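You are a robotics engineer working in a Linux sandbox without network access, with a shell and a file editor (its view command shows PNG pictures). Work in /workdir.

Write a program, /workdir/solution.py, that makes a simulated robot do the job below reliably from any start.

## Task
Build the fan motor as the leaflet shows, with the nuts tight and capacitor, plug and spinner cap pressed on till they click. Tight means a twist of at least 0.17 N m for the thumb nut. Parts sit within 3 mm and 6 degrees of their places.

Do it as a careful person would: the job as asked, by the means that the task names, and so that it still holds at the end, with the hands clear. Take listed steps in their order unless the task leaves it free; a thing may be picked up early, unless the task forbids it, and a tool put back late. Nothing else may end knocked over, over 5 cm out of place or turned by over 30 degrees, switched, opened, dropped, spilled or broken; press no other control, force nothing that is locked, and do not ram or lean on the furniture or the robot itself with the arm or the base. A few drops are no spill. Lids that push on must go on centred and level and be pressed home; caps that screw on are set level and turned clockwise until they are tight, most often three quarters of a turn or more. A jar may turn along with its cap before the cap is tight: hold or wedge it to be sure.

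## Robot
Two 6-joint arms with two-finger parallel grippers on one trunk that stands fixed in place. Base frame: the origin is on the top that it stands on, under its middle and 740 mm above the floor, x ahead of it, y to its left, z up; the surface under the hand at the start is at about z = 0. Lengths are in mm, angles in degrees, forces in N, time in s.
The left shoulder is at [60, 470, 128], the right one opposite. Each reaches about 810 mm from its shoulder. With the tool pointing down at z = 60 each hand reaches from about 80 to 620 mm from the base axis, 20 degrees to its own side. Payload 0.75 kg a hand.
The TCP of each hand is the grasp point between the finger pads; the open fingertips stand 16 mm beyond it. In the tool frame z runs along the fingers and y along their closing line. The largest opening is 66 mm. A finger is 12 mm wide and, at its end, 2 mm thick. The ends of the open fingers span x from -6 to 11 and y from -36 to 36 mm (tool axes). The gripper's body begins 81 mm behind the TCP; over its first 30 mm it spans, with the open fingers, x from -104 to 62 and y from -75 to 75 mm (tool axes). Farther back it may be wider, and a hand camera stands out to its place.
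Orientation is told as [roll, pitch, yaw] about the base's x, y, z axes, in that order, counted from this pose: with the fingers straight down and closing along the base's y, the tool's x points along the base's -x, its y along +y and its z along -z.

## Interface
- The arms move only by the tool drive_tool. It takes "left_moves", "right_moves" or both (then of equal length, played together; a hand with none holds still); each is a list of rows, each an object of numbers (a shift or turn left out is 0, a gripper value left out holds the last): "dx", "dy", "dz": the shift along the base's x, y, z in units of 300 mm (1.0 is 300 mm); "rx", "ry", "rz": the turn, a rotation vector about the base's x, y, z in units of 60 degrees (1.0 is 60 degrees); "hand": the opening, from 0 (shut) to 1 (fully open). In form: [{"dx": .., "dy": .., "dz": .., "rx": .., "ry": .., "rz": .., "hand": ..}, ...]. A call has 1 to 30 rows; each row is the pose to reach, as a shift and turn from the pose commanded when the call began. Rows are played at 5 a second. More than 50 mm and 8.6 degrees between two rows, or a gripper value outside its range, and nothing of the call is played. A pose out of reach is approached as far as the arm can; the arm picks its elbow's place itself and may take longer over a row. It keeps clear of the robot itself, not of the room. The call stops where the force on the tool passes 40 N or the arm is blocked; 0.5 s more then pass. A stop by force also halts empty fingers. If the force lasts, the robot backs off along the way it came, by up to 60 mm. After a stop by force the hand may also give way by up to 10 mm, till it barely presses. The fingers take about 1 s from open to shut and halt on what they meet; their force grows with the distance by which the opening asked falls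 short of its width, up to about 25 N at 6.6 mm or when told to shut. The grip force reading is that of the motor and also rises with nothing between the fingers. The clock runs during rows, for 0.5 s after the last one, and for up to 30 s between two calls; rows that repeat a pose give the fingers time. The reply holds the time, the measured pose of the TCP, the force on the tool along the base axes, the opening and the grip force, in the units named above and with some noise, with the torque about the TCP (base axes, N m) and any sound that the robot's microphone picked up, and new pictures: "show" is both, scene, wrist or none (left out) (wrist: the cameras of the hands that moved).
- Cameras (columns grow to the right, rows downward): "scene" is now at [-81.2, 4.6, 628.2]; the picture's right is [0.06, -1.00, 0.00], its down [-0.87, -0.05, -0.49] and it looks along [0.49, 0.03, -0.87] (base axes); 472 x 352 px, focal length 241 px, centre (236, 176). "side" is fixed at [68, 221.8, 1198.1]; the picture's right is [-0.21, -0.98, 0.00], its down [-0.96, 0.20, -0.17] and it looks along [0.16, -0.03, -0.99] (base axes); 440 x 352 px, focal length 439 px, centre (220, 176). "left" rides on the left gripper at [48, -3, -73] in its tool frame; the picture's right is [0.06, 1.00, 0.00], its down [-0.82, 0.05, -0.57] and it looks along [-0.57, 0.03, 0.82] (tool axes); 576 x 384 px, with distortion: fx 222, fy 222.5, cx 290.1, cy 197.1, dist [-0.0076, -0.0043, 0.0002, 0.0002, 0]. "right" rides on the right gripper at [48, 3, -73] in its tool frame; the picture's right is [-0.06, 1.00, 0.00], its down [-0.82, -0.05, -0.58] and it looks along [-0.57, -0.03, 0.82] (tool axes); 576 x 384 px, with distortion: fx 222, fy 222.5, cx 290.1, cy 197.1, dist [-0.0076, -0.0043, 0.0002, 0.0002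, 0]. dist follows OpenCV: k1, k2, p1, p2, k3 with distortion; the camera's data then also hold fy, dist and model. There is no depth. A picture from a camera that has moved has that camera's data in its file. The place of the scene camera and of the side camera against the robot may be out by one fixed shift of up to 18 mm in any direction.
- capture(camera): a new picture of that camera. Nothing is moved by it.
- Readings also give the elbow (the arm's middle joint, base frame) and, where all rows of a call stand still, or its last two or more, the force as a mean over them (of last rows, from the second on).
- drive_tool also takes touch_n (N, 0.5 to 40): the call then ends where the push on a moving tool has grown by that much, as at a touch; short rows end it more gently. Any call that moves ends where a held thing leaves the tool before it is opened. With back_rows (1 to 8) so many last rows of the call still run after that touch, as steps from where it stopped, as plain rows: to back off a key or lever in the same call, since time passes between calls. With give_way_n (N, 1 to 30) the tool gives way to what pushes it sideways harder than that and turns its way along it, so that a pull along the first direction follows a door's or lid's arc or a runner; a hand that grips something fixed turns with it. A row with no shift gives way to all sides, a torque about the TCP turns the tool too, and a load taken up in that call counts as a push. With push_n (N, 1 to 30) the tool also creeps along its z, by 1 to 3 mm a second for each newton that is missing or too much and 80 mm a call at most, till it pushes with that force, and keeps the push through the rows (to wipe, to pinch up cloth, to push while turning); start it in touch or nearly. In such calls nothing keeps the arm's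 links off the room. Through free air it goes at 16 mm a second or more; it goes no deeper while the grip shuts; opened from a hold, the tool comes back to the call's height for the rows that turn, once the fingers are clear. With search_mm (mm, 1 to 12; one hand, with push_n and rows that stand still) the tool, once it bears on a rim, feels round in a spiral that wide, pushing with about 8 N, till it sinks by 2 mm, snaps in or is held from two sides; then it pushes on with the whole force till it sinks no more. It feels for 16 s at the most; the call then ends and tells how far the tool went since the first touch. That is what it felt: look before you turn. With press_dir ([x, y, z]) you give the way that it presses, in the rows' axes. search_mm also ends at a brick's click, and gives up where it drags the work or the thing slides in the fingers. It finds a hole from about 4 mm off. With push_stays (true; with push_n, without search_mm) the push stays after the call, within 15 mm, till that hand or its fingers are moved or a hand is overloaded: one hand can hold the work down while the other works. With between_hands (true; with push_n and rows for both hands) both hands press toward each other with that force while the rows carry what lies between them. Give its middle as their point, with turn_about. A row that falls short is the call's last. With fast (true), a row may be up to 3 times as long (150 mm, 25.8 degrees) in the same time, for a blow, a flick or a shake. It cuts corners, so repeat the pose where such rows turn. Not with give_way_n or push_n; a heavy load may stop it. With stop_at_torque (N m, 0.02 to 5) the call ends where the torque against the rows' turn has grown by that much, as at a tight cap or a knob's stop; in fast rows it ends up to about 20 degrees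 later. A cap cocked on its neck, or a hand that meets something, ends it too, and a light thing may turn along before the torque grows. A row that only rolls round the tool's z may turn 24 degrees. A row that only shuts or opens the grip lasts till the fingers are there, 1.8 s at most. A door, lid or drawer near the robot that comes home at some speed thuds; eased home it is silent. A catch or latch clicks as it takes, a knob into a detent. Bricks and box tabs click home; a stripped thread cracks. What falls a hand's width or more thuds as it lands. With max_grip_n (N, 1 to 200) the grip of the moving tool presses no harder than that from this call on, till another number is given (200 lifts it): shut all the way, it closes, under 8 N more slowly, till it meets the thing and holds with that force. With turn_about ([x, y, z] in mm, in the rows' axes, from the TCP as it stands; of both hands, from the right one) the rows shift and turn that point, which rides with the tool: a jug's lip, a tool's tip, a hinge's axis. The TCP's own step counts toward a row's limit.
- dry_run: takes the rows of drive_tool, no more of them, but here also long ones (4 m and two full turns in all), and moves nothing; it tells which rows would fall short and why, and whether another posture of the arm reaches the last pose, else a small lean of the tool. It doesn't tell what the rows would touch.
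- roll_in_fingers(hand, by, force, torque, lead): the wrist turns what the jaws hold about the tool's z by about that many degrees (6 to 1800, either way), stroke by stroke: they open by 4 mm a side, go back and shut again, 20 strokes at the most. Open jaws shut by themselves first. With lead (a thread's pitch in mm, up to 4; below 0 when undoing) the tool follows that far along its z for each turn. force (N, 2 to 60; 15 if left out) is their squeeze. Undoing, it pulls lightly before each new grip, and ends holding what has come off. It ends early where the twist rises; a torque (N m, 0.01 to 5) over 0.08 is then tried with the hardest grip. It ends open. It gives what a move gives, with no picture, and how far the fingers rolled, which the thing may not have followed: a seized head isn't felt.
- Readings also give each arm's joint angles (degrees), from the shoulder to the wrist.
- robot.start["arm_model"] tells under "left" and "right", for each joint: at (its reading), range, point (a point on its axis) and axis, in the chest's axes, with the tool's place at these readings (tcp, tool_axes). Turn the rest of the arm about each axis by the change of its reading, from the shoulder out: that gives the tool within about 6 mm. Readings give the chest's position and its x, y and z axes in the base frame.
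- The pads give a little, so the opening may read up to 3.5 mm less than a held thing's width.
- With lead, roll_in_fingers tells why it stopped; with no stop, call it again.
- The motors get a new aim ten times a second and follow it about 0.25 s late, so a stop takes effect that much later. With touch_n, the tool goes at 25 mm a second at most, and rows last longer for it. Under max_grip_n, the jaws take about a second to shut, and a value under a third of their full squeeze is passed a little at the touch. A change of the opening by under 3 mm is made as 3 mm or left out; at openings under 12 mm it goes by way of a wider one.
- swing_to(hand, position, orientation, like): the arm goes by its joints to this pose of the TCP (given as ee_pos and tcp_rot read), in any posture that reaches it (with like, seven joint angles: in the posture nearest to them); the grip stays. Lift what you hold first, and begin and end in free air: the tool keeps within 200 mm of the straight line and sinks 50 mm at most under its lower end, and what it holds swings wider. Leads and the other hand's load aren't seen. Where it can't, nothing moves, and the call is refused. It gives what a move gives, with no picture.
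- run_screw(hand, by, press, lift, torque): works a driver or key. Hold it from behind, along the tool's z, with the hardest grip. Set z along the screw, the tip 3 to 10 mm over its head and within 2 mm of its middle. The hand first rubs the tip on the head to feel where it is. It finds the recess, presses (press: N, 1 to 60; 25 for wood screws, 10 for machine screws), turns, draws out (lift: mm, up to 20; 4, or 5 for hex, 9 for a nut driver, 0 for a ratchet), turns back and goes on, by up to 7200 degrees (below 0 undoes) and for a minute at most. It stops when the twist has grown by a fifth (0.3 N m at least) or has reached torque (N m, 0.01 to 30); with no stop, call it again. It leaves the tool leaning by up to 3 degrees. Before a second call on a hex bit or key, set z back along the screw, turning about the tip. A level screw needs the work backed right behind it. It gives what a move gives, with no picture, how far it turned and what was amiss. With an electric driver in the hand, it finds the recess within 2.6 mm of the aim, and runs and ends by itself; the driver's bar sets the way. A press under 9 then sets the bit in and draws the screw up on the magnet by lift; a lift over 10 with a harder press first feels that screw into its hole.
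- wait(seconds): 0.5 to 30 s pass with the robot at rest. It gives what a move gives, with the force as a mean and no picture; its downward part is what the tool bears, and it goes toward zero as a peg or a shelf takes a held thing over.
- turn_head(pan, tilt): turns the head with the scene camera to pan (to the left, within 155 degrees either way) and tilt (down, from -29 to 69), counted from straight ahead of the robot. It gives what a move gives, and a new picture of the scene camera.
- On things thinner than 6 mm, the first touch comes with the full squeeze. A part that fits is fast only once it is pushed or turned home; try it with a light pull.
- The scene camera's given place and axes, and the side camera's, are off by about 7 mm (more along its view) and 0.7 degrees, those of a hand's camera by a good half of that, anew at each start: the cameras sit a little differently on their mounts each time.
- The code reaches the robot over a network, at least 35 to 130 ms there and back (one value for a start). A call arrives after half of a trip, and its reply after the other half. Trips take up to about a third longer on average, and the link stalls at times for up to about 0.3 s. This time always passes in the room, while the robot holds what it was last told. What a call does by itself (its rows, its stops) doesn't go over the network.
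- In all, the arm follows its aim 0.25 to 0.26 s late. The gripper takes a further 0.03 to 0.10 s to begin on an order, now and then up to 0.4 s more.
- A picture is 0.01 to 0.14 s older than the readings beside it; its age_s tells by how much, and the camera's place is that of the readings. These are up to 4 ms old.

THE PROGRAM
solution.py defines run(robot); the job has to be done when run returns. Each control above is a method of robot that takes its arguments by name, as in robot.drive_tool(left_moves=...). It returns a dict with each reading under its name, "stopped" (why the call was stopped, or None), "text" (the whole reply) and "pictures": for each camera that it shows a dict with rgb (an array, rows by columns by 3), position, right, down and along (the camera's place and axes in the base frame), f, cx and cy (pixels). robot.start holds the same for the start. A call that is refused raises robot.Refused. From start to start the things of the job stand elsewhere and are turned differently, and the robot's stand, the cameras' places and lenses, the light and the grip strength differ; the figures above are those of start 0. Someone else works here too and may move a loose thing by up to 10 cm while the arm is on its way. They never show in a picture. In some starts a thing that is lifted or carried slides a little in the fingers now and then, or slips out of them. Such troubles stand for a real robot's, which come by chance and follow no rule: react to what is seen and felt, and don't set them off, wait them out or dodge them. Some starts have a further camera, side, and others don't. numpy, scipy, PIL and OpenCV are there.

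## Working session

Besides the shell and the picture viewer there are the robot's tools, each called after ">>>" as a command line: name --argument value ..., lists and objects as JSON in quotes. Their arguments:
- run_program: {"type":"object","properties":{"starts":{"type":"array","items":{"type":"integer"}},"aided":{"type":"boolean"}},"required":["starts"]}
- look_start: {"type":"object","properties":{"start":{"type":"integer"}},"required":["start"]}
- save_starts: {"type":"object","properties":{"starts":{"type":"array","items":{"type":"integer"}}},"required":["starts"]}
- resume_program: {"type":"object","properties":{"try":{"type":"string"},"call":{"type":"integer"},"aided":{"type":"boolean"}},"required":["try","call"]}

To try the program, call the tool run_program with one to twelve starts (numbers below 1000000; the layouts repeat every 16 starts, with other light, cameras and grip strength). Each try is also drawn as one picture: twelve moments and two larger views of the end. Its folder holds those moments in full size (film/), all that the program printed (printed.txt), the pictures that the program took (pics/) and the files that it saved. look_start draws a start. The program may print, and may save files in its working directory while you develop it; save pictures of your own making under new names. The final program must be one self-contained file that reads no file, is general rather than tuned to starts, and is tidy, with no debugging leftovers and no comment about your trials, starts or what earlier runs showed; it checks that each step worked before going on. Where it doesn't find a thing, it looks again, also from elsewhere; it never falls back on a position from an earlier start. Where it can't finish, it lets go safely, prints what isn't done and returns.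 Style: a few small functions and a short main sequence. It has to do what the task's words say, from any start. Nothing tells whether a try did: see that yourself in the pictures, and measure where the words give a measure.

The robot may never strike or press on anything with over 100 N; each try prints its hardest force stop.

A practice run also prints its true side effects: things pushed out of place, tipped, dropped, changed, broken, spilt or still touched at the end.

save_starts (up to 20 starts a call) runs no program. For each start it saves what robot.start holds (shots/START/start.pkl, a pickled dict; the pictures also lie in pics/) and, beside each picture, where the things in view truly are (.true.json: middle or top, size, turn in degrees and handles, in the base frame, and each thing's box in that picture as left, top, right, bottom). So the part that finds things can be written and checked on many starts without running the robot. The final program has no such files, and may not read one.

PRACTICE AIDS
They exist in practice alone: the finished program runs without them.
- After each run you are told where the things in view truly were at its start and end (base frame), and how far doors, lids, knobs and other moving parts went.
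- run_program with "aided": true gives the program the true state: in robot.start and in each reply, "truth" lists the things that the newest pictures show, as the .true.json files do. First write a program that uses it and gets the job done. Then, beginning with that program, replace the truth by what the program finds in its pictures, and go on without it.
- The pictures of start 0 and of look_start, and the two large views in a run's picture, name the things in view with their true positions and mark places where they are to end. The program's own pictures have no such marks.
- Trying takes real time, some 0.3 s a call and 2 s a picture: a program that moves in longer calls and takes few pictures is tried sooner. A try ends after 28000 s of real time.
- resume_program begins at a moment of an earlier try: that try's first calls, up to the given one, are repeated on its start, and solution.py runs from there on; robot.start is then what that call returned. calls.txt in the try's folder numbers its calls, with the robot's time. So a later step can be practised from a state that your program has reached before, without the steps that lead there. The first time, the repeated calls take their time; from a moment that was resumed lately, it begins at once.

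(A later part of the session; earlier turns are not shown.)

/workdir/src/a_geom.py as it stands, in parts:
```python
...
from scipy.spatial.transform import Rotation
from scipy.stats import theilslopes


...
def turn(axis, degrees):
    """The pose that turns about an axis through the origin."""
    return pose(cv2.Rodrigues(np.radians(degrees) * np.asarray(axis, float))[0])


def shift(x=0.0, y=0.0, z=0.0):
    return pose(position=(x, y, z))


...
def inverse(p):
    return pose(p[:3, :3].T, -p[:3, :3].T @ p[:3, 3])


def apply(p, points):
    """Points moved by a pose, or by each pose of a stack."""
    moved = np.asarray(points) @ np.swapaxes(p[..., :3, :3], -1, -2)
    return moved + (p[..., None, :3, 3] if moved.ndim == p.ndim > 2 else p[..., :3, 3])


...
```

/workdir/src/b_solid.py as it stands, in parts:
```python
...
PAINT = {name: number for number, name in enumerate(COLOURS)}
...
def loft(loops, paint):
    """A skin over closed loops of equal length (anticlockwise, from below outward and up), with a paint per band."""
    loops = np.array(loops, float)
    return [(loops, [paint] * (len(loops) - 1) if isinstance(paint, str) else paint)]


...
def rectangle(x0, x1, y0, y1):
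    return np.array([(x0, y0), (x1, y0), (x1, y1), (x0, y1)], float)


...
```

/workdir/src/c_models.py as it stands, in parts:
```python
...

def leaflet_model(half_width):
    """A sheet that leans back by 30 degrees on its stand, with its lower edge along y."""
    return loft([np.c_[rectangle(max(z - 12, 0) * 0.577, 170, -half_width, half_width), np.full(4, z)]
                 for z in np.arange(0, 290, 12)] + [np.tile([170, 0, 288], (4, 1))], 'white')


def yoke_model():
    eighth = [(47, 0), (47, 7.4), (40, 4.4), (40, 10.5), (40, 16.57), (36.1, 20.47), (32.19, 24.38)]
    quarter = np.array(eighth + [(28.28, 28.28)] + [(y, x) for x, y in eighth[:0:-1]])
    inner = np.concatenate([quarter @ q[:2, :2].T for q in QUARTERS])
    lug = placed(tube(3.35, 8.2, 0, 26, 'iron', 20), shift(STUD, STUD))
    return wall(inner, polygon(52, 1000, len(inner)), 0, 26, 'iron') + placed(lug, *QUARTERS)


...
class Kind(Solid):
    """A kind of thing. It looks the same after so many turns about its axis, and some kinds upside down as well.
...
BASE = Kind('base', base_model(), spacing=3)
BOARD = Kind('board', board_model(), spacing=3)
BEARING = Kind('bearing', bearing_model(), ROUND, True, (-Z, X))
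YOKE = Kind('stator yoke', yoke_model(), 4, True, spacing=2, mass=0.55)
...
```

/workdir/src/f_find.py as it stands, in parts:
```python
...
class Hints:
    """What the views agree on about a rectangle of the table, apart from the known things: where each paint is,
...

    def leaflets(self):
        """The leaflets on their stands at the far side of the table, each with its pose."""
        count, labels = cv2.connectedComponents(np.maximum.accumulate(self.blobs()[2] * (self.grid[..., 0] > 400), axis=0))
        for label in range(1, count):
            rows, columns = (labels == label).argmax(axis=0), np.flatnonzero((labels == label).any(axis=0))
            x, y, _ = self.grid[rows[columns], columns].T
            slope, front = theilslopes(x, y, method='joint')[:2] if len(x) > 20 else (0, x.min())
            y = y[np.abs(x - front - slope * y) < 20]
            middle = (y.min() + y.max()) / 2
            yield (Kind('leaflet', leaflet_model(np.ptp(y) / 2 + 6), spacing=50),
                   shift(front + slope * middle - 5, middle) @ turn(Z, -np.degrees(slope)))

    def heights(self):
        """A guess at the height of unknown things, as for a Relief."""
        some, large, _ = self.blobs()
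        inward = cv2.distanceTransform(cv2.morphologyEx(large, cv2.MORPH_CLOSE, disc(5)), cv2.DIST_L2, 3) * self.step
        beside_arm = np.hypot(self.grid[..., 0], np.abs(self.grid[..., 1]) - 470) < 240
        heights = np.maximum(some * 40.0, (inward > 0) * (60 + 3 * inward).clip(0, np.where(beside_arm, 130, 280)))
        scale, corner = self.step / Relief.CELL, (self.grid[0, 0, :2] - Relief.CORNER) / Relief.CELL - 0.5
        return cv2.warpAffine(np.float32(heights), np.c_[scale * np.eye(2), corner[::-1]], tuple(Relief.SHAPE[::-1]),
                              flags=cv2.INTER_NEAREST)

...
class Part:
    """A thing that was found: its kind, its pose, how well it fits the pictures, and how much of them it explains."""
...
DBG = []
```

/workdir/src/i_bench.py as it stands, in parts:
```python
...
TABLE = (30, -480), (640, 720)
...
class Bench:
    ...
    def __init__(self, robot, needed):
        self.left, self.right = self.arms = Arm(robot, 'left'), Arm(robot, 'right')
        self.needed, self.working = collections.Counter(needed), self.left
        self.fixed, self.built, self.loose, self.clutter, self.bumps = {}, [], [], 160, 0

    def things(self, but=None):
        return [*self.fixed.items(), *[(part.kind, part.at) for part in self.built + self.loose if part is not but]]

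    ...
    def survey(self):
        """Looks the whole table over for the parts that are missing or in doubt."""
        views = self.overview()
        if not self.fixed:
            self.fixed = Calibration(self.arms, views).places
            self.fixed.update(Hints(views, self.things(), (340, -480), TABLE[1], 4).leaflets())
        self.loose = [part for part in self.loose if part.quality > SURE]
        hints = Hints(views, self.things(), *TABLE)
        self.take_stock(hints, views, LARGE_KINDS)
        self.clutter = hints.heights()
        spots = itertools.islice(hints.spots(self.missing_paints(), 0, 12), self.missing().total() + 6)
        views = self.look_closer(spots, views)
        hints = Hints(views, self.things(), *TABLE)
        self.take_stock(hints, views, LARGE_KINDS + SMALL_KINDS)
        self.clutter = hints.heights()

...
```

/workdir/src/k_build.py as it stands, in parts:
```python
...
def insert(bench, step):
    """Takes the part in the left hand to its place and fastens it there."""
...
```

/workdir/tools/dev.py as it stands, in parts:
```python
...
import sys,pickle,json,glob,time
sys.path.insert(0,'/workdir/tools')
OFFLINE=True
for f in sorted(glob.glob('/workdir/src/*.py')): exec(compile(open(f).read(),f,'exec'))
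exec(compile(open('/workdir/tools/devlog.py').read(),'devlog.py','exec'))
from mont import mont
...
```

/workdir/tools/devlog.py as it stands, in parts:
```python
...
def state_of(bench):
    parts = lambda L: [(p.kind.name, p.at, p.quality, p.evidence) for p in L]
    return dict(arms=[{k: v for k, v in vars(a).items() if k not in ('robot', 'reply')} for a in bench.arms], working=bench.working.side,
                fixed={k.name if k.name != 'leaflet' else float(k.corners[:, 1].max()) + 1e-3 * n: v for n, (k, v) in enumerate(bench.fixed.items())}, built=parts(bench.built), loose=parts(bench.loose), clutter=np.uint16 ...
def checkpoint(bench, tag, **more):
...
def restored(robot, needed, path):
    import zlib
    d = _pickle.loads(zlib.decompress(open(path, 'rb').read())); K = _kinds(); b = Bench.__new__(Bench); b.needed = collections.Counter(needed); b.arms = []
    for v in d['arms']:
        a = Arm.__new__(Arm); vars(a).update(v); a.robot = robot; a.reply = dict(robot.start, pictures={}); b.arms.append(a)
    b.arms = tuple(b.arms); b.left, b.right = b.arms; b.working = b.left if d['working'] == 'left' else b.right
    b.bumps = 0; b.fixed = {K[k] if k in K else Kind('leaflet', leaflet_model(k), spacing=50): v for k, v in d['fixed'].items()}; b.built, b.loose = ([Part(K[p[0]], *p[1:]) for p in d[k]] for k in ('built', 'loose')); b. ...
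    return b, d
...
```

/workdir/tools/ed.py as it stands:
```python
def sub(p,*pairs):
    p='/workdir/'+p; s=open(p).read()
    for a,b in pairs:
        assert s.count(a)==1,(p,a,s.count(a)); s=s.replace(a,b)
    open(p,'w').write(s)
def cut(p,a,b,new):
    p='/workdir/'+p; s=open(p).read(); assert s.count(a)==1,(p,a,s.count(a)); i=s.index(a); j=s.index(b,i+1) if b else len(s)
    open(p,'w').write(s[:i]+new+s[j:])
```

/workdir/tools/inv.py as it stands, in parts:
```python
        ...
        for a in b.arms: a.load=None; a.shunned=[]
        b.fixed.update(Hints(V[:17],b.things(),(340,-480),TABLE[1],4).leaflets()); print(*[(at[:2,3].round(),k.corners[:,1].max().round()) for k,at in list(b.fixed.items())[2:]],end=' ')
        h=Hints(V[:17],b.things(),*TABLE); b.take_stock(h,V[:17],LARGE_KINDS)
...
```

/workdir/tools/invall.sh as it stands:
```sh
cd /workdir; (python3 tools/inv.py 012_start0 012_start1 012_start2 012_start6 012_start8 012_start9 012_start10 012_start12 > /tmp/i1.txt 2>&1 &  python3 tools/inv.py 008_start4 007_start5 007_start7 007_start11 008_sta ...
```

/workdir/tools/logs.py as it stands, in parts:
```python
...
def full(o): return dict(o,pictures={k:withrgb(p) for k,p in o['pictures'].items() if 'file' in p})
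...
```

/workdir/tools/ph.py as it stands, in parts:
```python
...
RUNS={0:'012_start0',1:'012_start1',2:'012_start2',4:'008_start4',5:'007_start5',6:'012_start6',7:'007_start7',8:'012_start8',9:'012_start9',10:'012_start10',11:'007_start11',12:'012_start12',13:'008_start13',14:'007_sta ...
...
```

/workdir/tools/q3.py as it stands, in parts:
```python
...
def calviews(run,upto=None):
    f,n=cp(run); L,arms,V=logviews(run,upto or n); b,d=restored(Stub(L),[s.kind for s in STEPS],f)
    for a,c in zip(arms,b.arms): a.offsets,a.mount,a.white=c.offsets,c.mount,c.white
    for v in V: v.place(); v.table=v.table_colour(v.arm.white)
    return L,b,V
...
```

```bash
cd /workdir; cat > /tmp/e.py <<'EOF'
import sys; sys.path.insert(0,'/workdir/tools')
from ed import *
cut('src/f_find.py','    def leaflets(self):','    def heights(self):','''    def leaflets(self):
        """The poses of the two leaflets, whose pale sheets hide the far side of the table."""
        pale = sum(self.maps[0, PAINT[name]] * (-1 if name in ('table', 'wood') else 1) for name in ('table', 'wood', 'white', 'grey', 'steel'))
        grid, yaws, heat = np.mgrid[-60:61:self.step, -260:261:self.step, :1].T[0].swapaxes(0, 1), range(-6, 7, 2), []
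        for yaw in yaws:
            behind, aside, _ = np.moveaxis(apply(turn(Z, -yaw), grid), -1, 0)
            kernel = np.where((behind > 0) & (np.abs(aside) < LEAFLET.corners[:, 1].max() - 6), 1.0, -1.0) * (np.abs(behind) < 32)
            heat.append(cv2.filter2D(pale, -1, kernel, borderType=cv2.BORDER_CONSTANT) * self.step ** 2)
        heat = np.array(heat) * (self.grid[..., 0] > 400)
        for _ in range(2):
            yaw, *cell = np.unravel_index(heat.argmax(), heat.shape)
            DBG.append(heat.max())
            if heat.max() > 1500:
                yield shift(*self.grid[tuple(cell)] - 4 * X) @ turn(Z, yaws[yaw])
            heat *= np.abs(self.grid[..., 1] - self.grid[tuple(cell)][1]) > 420

''')
cut('src/c_models.py','def leaflet_model','def yoke_model','''def leaflet_model():
    """A sheet that leans back by 30 degrees on its stand, with its lower edge along y."""
    return loft([np.c_[rectangle(max(z - 12, 0) * 0.577, 170, -218, 218), np.full(4, z)]
                 for z in np.arange(0, 290, 12)] + [np.tile([170, 0, 288], (4, 1))], 'white')


''')
sub('src/c_models.py',("BEARING = Kind(","LEAFLET = Kind('leaflet', leaflet_model(), spacing=50)\nBEARING = Kind("))
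sub('src/a_geom.py',("from scipy.stats import theilslopes\n",""))
sub('src/i_bench.py',("self.fixed, self.built, self.loose, self.clutter, self.bumps = {}, [], [], 160, 0","self.fixed, self.leaflets, self.built, self.loose, self.clutter, self.bumps = {}, [], [], [], 160, 0"),
("return [*self.fixed.items(), *[(part.kind, part.at) for part in self.built + self.loose if part is not but]]","return [*self.fixed.items(), *[(part.kind, part.at) for part in self.leaflets + self.built + self.loose if part is not but]]"),
("self.fixed.update(Hints(views, self.things(), (340, -480), TABLE[1], 4).leaflets())","self.leaflets = [Part(LEAFLET, at) for at in Hints(views, self.things(), (340, -800), TABLE[1], 4).leaflets()]"))
sub('tools/devlog.py',("fixed={k.name if k.name != 'leaflet' else float(k.corners[:, 1].max()) + 1e-3 * n: v for n, (k, v) in enumerate(bench.fixed.items())}","fixed={k.name: v for k, v in bench.fixed.items()}, leaflets=parts(bench.leaflets)"),
("b.fixed = {K[k] if k in K else Kind('leaflet', leaflet_model(k), spacing=50): v for k, v in d['fixed'].items()}; b.built, b.loose = ([Part(K[p[0]], *p[1:]) for p in d[k]] for k in ('built', 'loose'))","b.fixed = {K[k]: v for k, v in d['fixed'].items() if k in K}; b.leaflets, b.built, b.loose = ([Part(K[p[0]], *p[1:]) for p in d.get(k, [])] for k in ('leaflets', 'built', 'loose'))"))
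sub('tools/inv.py',("b.fixed.update(Hints(V[:17],b.things(),(340,-480),TABLE[1],4).leaflets()); print(*[(at[:2,3].round(),k.corners[:,1].max().round()) for k,at in list(b.fixed.items())[2:]],end=' ')",
"b.leaflets=[]; b.leaflets=[Part(LEAFLET,at) for at in Hints(V[:17],b.things(),(340,-800),TABLE[1],4).leaflets()]; print(*[(inverse(shift(*b.fixed[BASE][:3,3]))@p.at)[:2,3].round().tolist()+[round(np.degrees(np.arcsin(p.at[1,0])))] for p in b.leaflets],np.round(DBG[-2:]),end=' ')"))
EOF
python3 /tmp/e.py; cat tools/q3.py | head -30; time bash tools/invall.sh 2>&1 | cut -c1-330
```

```text
from rp import *
import zlib
def cp(run,tag='survey'):
    f=glob.glob(f'/workdir/runs/{run}/cp_*_{tag}.z')[0]; return f,int(os.path.basename(f).split('_')[1])
def truth(st):
    T={}
    for f in glob.glob(f'/workdir/shots/{st%16}/pics/*.true.json'):
        j=json.load(open(f)); 
        for t in (j if isinstance(j,list) else j.get('things',j.get('truth'))): T[(t['name'],tuple(np.round(t.get('centre',t.get('middle',t.get('top'))))))]=t
    return list(T.values())
def calviews(run,upto=None):
    f,n=cp(run); L,arms,V=logviews(run,upto or n); b,d=restored(Stub(L),[s.kind for s in STEPS],f)
    for a,c in zip(arms,b.arms): a.offsets,a.mount,a.white=c.offsets,c.mount,c.white
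    for v in V: v.place(); v.table=v.table_colour(v.arm.white)
    return L,b,V
if __name__=='__main__':
    ims=[]
    for st in (0,1,4,13):
        L,b,V=calviews(f'008_start{st}'); t=[t for t in truth(st) if t['name']=='rotor'][0]; print(t)
        c=np.array(t.get('centre',t.get('middle'))); at=shift(*c-[0,0,71])
        for v in best_views(V,c,60,3): ims.append(draw(v,[(ROTOR,at)],2.6,150,masked=False))
    cv2.imwrite('/workdir/view/a.png',np.vstack([np.hstack(ims[i:i+4]) for i in (0,4,8)]))
[169.0, -24.0, 0] [169.0, -512.0, 0] [19758.  9980.] 012_start0 28s n=18 minq=0.57 MISS red pole [172 -84 26] t0 || capacitor [ 138 -158  5] t91 q1.02; plug [ 232 -284 10] t126 q1.06; spinner c [ 364 -246 23] t0 q1.05
[181.0, -10.0, 2] [177.0, -554.0, -2] [22173.  9087.] 012_start1 19s n=19 minq=0.62 POSE impeller [341 508 13] t0 got [340 512 17] t1 q1.00 || plug [142 63 5] t90 q1.03; capacitor [ 393 -300  7] t90 q0.91; spinner c [ 297 -242 22] t0 q0.88
[173.0, 9.0, 2] [173.0, -571.0, 0] [24491. 11226.] 012_start2 22s n=18 minq=0.62 MISS red pole [138 231 14] t90 || spinner c [ 443 -173 12] t0 q1.23; plug [370 0 5] t90 q1.09; capacitor [ 143 -201 12] t87 q0.82
[149.0, 58.0, -2] [173.0, -554.0, 0] [20835.  7764.] 012_start6 22s n=18 minq=0.55 MISS red pole [ 501 -124 26] t0; POSE impeller [357 550 13] t0 got [334 546 17] t1 q1.01 || plug [226 21 6] t90 q1.08; capacitor [ 226 -191 18] t90 q0.85; spinner c [140 95 12] t0 q1.07
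[174.0, -9.0, 0] [174.0, -621.0, -2] [21814.  8282.] 012_start8 19s n=19 minq=0.70 || capacitor [ 485 -241  7] t90 q0.91; spinner c [ 274 -214 23] t0 q1.05; plug [414 -99 17] t90 q0.93
[173.0, 32.0, 2] [165.0, -576.0, -6] [23391.  9299.] 012_start9 23s n=19 minq=0.70 || capacitor [ 203 -171 20] t90 q0.97; spinner c [260 25 13] t90 q1.16; plug [385 84 16] t90 q1.08
[172.0, 7.0, 2] [164.0, -569.0, -2] [21639.  9690.] 012_start10 25s n=19 minq=0.58 MISS yellow pole [ 459 -270 26] t0 || spinner c [ 221 -272 16] t30 q1.04; plug [ 549 -132  5] t90 q1.04; capacitor [ 164 -202 14] t87 q0.74; yellow po [ 536 -275 25] t0 q0.60
[169.0, 7.0, -2] [165.0, -581.0, -4] [18796. 10296.] 012_start12 22s n=19 minq=0.64 || plug [210 105 5] t90 q0.96; capacitor [474 42 8] t90 q0.67; spinner c [ 279 -208 23] t0 q0.85
[179.0, -25.0, -2] [179.0, -553.0, 2] [22734. 11433.] 008_start4 33s n=19 minq=0.52 || capacitor [ 254 -191 19] t90 q0.94; plug [ 111 -118  6] t90 q0.99; spinner c [225 7 23] t0 q0.58
[153.0, 79.0, -4] [169.0, -669.0, -2] [19493. 12155.] 007_start5 29s n=19 minq=0.51 || spinner c [ 272 -149 23] t0 q0.94; plug [112 131 5] t90 q0.80; drive col [213 108 11] t90 q0.51
[168.0, 9.0, -2] [172.0, -567.0, 2] [23755.  8587.] 007_start7 22s n=18 minq=0.65 MISS red pole [ 176 -234 26] t0 || plug [102 73 6] t90 q1.06; capacitor [309 -12 19] t90 q0.79; spinner c [ 475 -296 11] t0 q1.01
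[180.0, -14.0, 2] [176.0, -578.0, -2] [21124.  8436.] 007_start11 25s n=19 minq=0.60 || capacitor [373 46 19] t90 q0.84; plug [ 446 -322  6] t90 q0.91; spinner c [251 154 11] t180 q0.88
[180.0, -21.0, 0] [172.0, -565.0, -2] [20942. 11189.] 008_start13 22s n=19 minq=0.62 || capacitor [ 175 -252  7] t90 q0.94; plug [452 41 5] t90 q1.03; spinner c [282 36 16] t27 q0.92
[158.0, -46.0, 2] [262.0, 446.0, 0] [21960.  7373.] 007_start14 22s n=19 minq=0.66 || plug [ 355 -282 17] t91 q1.09; spinner c [ 319 -351 11] t0 q1.09; spacer [187 57 7] t0 q0.75
numpy/_core/fromnumeric.py:3860: RuntimeWarning: Mean of empty slice.
  return _methods._mean(a, axis=axis, dtype=dtype,
numpy/_core/_methods.py:136: RuntimeWarning: invalid value encountered in divide
  ret = um.true_divide(
[172.0, -10.0, 2] [176.0, -670.0, -2] [21005. 15569.] 007_start15 26s n=19 minq=0.63 || capacitor [223 53 19] t90 q0.98; plug [215 2 17] t90 q1.03; spinner c [354 164 23] t1 q0.75
[173.0, 33.0, 2] [161.0, -575.0, -6] [23247.  9449.] 011_start9 27s n=19 minq=0.50 || spinner c [259 25 13] t90 q1.23; plug [385 84 15] t90 q1.06; capacitor [ 309 -480 14] t117 q0.50
real	3m36.913s
user	6m39.936s
sys	0m4.009s
```

```bash
cd /workdir; cat > /tmp/l.py <<'EOF'
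import sys; sys.path.insert(0,'/workdir/tools')
from ph import *
ims=[]
for st in (5,6,14,0):
    L,b,V=calviews(RUNS[st]); b.loose=[]; b.leaflets=[]
    h=Hints(V[:17],b.things(),(340,-800),TABLE[1],4); ls=list(h.leaflets())
    pale = sum(h.maps[0, PAINT[name]] * (-1 if name in ('table', 'wood') else 1) for name in ('table', 'wood', 'white', 'grey', 'steel'))
    im=cv2.cvtColor(np.uint8((pale*127+128).clip(0,255)),cv2.COLOR_GRAY2BGR); im=cv2.resize(im,None,fx=3,fy=3,interpolation=cv2.INTER_NEAREST)
    for at in ls:
        P=apply(at,np.array([[170,-212,0],[0,-212,0],[0,212,0],[170,212,0.]])); uv=((P[:,:2]-[340,-800])/4*3)[:,::-1]
        cv2.polylines(im,[np.int32(uv)],False,(0,0,255),1)
    ims.append(im[::-1,::-1]); print(st,b.fixed[BASE][:3,3])
cv2.imwrite('/workdir/view/a.png',np.vstack(ims))
EOF
python3 /tmp/l.py
```

```text
5 [319.39 229.02   0.  ]
6 [319.44 129.68   0.  ]
14 [370.34  77.61   0.  ]
0 [319.3  127.83   0.  ]
```

View /workdir/view/a.png

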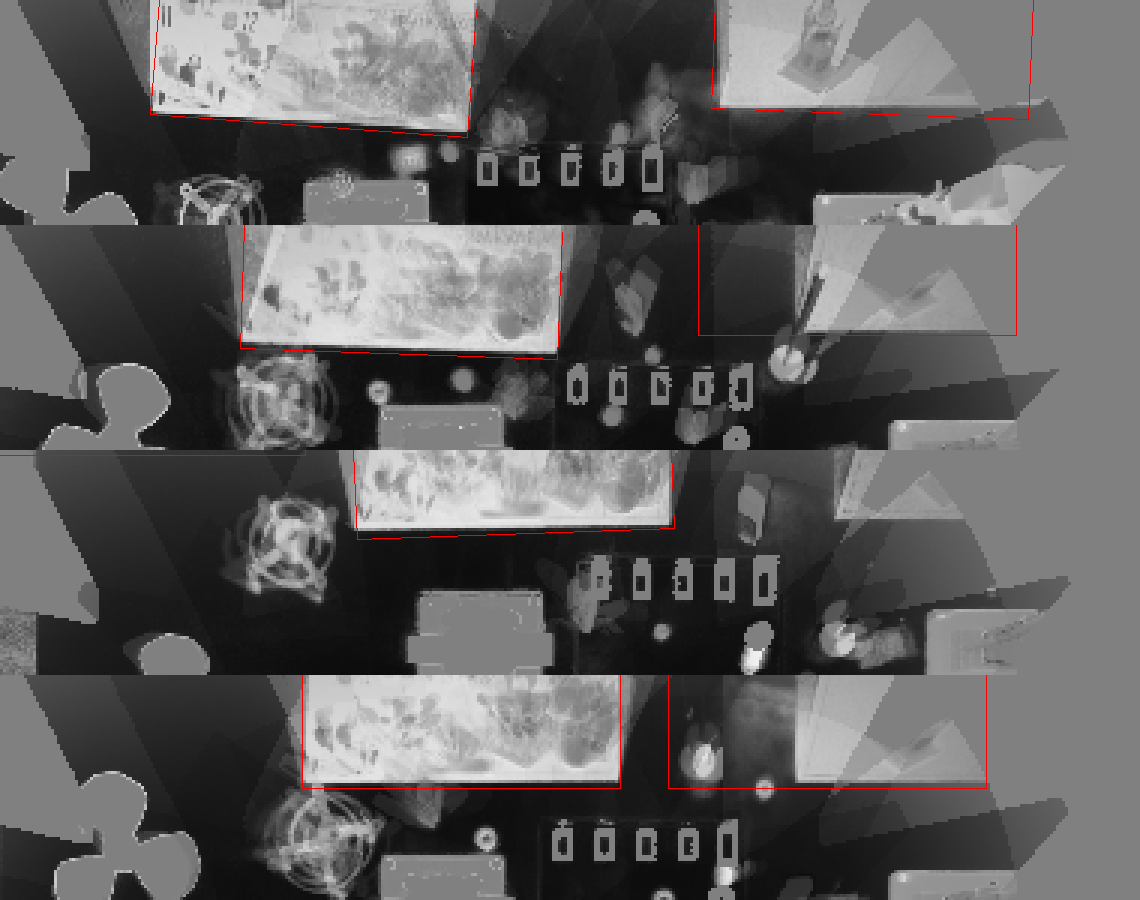

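```bash
cd /workdir; python3 - <<'EOF'
import sys; sys.path.insert(0,'/workdir/tools')
from ed import *
sub('src/f_find.py',("- 6), 1.0, -1.0) * (np.abs(behind) < 32)","- 6), 1.0, -0.5) * (np.abs(behind) < 32)"),("heat = np.array(heat) * (self.grid[..., 0] > 400)","heat = np.array(heat) * (np.abs(self.grid[..., 0] - 510) < 90)"))
EOF
sed -i 's/(5,6,14,0)/(5,6,14,0,9,12)/; s/print(st,b.fixed\[BASE\]\[:3,3\])/print(st,b.fixed[BASE][:3,3],DBG[-2:])/' /tmp/l.py; python3 /tmp/l.py
```

```text
5 [319.39 229.02   0.  ] [np.float32(13002.64), np.float32(7737.156)]
6 [319.44 129.68   0.  ] [np.float32(14386.0625), np.float32(4396.5796)]
14 [370.34  77.61   0.  ] [np.float32(14895.68), np.float32(2788.3455)]
0 [319.3  127.83   0.  ] [np.float32(13389.917), np.float32(5319.965)]
9 [319.38 127.6    0.  ] [np.float32(15753.979), np.float32(5030.703)]
12 [318.53 125.44   0.  ] [np.float32(13288.919), np.float32(5909.8257)]
```

View /workdir/view/a.png

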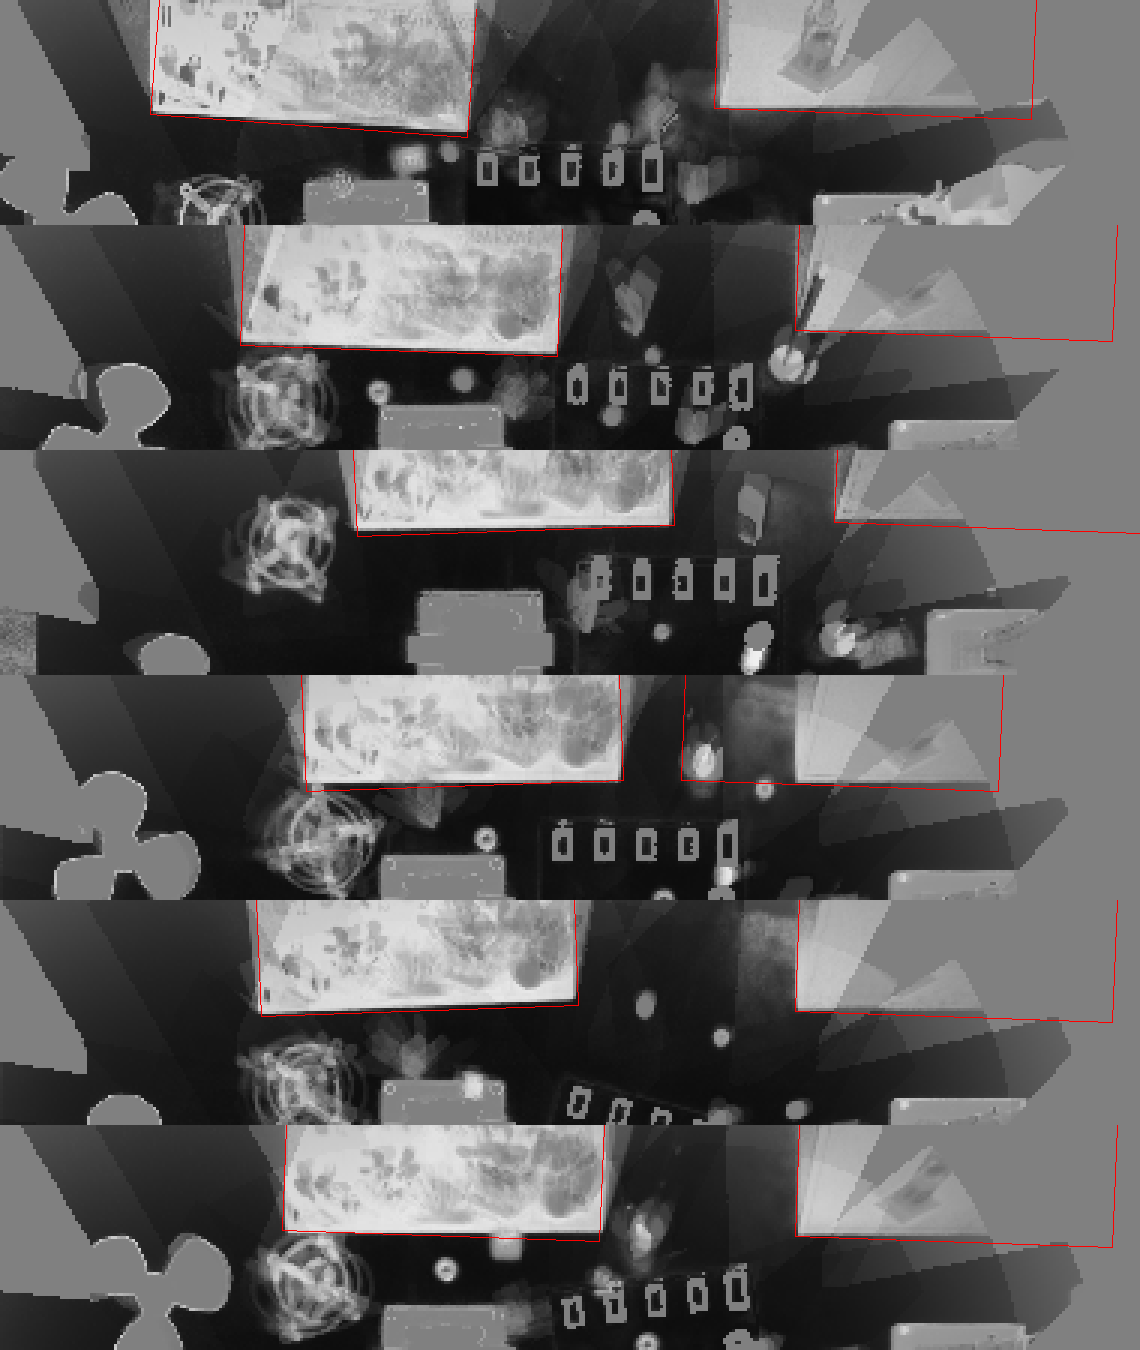

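```bash
cd /workdir; python3 - <<'EOF'
import sys; sys.path.insert(0,'/workdir/tools')
from ed import *
cut('src/f_find.py','    def leaflets(self):','    def heights(self):','''    def leaflets(self):
        """The poses of the two leaflets, whose pale sheets hide the far side of the table."""
        pale = np.tensordot([(name in ('white', 'grey', 'steel')) - (name in ('table', 'wood')) for name in PAINT], self.maps[0], 1)
        grid, yaws, heat = np.mgrid[-80:81:self.step, -260:261:self.step, :1].T[0].swapaxes(0, 1), range(-6, 7, 2), []
        for yaw in yaws:
            behind, aside, _ = np.moveaxis(apply(turn(Z, -yaw), grid), -1, 0)
            kernel = np.where((behind > 0) & (np.abs(aside) < 212), 1.0 * (behind < 72), -0.5 * (np.abs(behind) < 32))
            heat.append(cv2.filter2D(pale, -1, kernel * self.step ** 2, borderType=cv2.BORDER_CONSTANT))
        heat = np.array(heat) * (np.abs(self.grid[..., 0] - 510) < 90)
        for _ in range(2):
            yaw, *cell = np.unravel_index(heat.argmax(), heat.shape)
            DBG.append(heat.max())
            if heat.max() > 1500:
                yield shift(*self.grid[tuple(cell)] - 4 * X) @ turn(Z, yaws[yaw])
            heat *= np.abs(self.grid[..., 1] - self.grid[tuple(cell)][1]) > 420

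''')
EOF
cat > /tmp/l2.py <<'EOF'
import sys; sys.path.insert(0,'/workdir/tools')
from ph import *
for st in map(int,sys.argv[1:]):
    L,b,V=calviews(RUNS[st]); b.loose=[]; b.leaflets=[]
    h=Hints(V[:17],b.things(),(340,-800),TABLE[1],4); ls=list(h.leaflets())
    print(st,b.fixed[BASE][:2,3].round(),*[at[:2,3].round().tolist()+[round(np.degrees(np.arcsin(at[1,0])))] for at in ls],np.round(DBG[-2:]))
EOF
python3 /tmp/l2.py 0 1 2 4 5 6 7 8 > /tmp/a & python3 /tmp/l2.py 9 10 11 12 13 14 15 > /tmp/b; wait; cat /tmp/a /tmp/b
```

```text
0 [319. 128.] [488.0, 100.0, 0] [488.0, -552.0, -2] [21084.  7325.]
1 [323. 134.] [504.0, 124.0, 2] [500.0, -548.0, -2] [22737.  7058.]
2 [267.  79.] [440.0, 88.0, 2] [440.0, -604.0, 0] [25475.  8650.]
4 [313. 181.] [492.0, 156.0, -2] [496.0, -500.0, 2] [22627. 10205.]
5 [319. 229.] [472.0, 308.0, -4] [488.0, -452.0, 0] [19157. 11502.]
6 [319. 130.] [472.0, 188.0, -2] [492.0, -552.0, -2] [21309.  5765.]
7 [316. 131.] [484.0, 140.0, -2] [488.0, -548.0, -2] [23492.  6748.]
8 [370. 181.] [544.0, 172.0, 0] [540.0, -496.0, -2] [21420.  6507.]
9 [319. 128.] [492.0, 160.0, 2] [484.0, -552.0, -2] [23448.  7255.]
10 [320. 125.] [496.0, 132.0, 2] [480.0, -560.0, -2] [23193.  8770.]
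11 [372. 182.] [552.0, 168.0, 2] [544.0, -492.0, -2] [21060.  6404.]
12 [319. 125.] [492.0, 128.0, -2] [484.0, -556.0, -2] [21314.  8618.]
13 [320. 129.] [500.0, 108.0, 0] [488.0, -552.0, -2] [23154.  8142.]
14 [370.  78.] [532.0, 32.0, 2] [536.0, -604.0, -2] [22234.  3126.]
15 [312. 234.] [484.0, 224.0, 2] [488.0, -440.0, -2] [20848. 14943.]
numpy/_core/fromnumeric.py:3860: RuntimeWarning: Mean of empty slice.
  return _methods._mean(a, axis=axis, dtype=dtype,
numpy/_core/_methods.py:136: RuntimeWarning: invalid value encountered in divide
  ret = um.true_divide(
```

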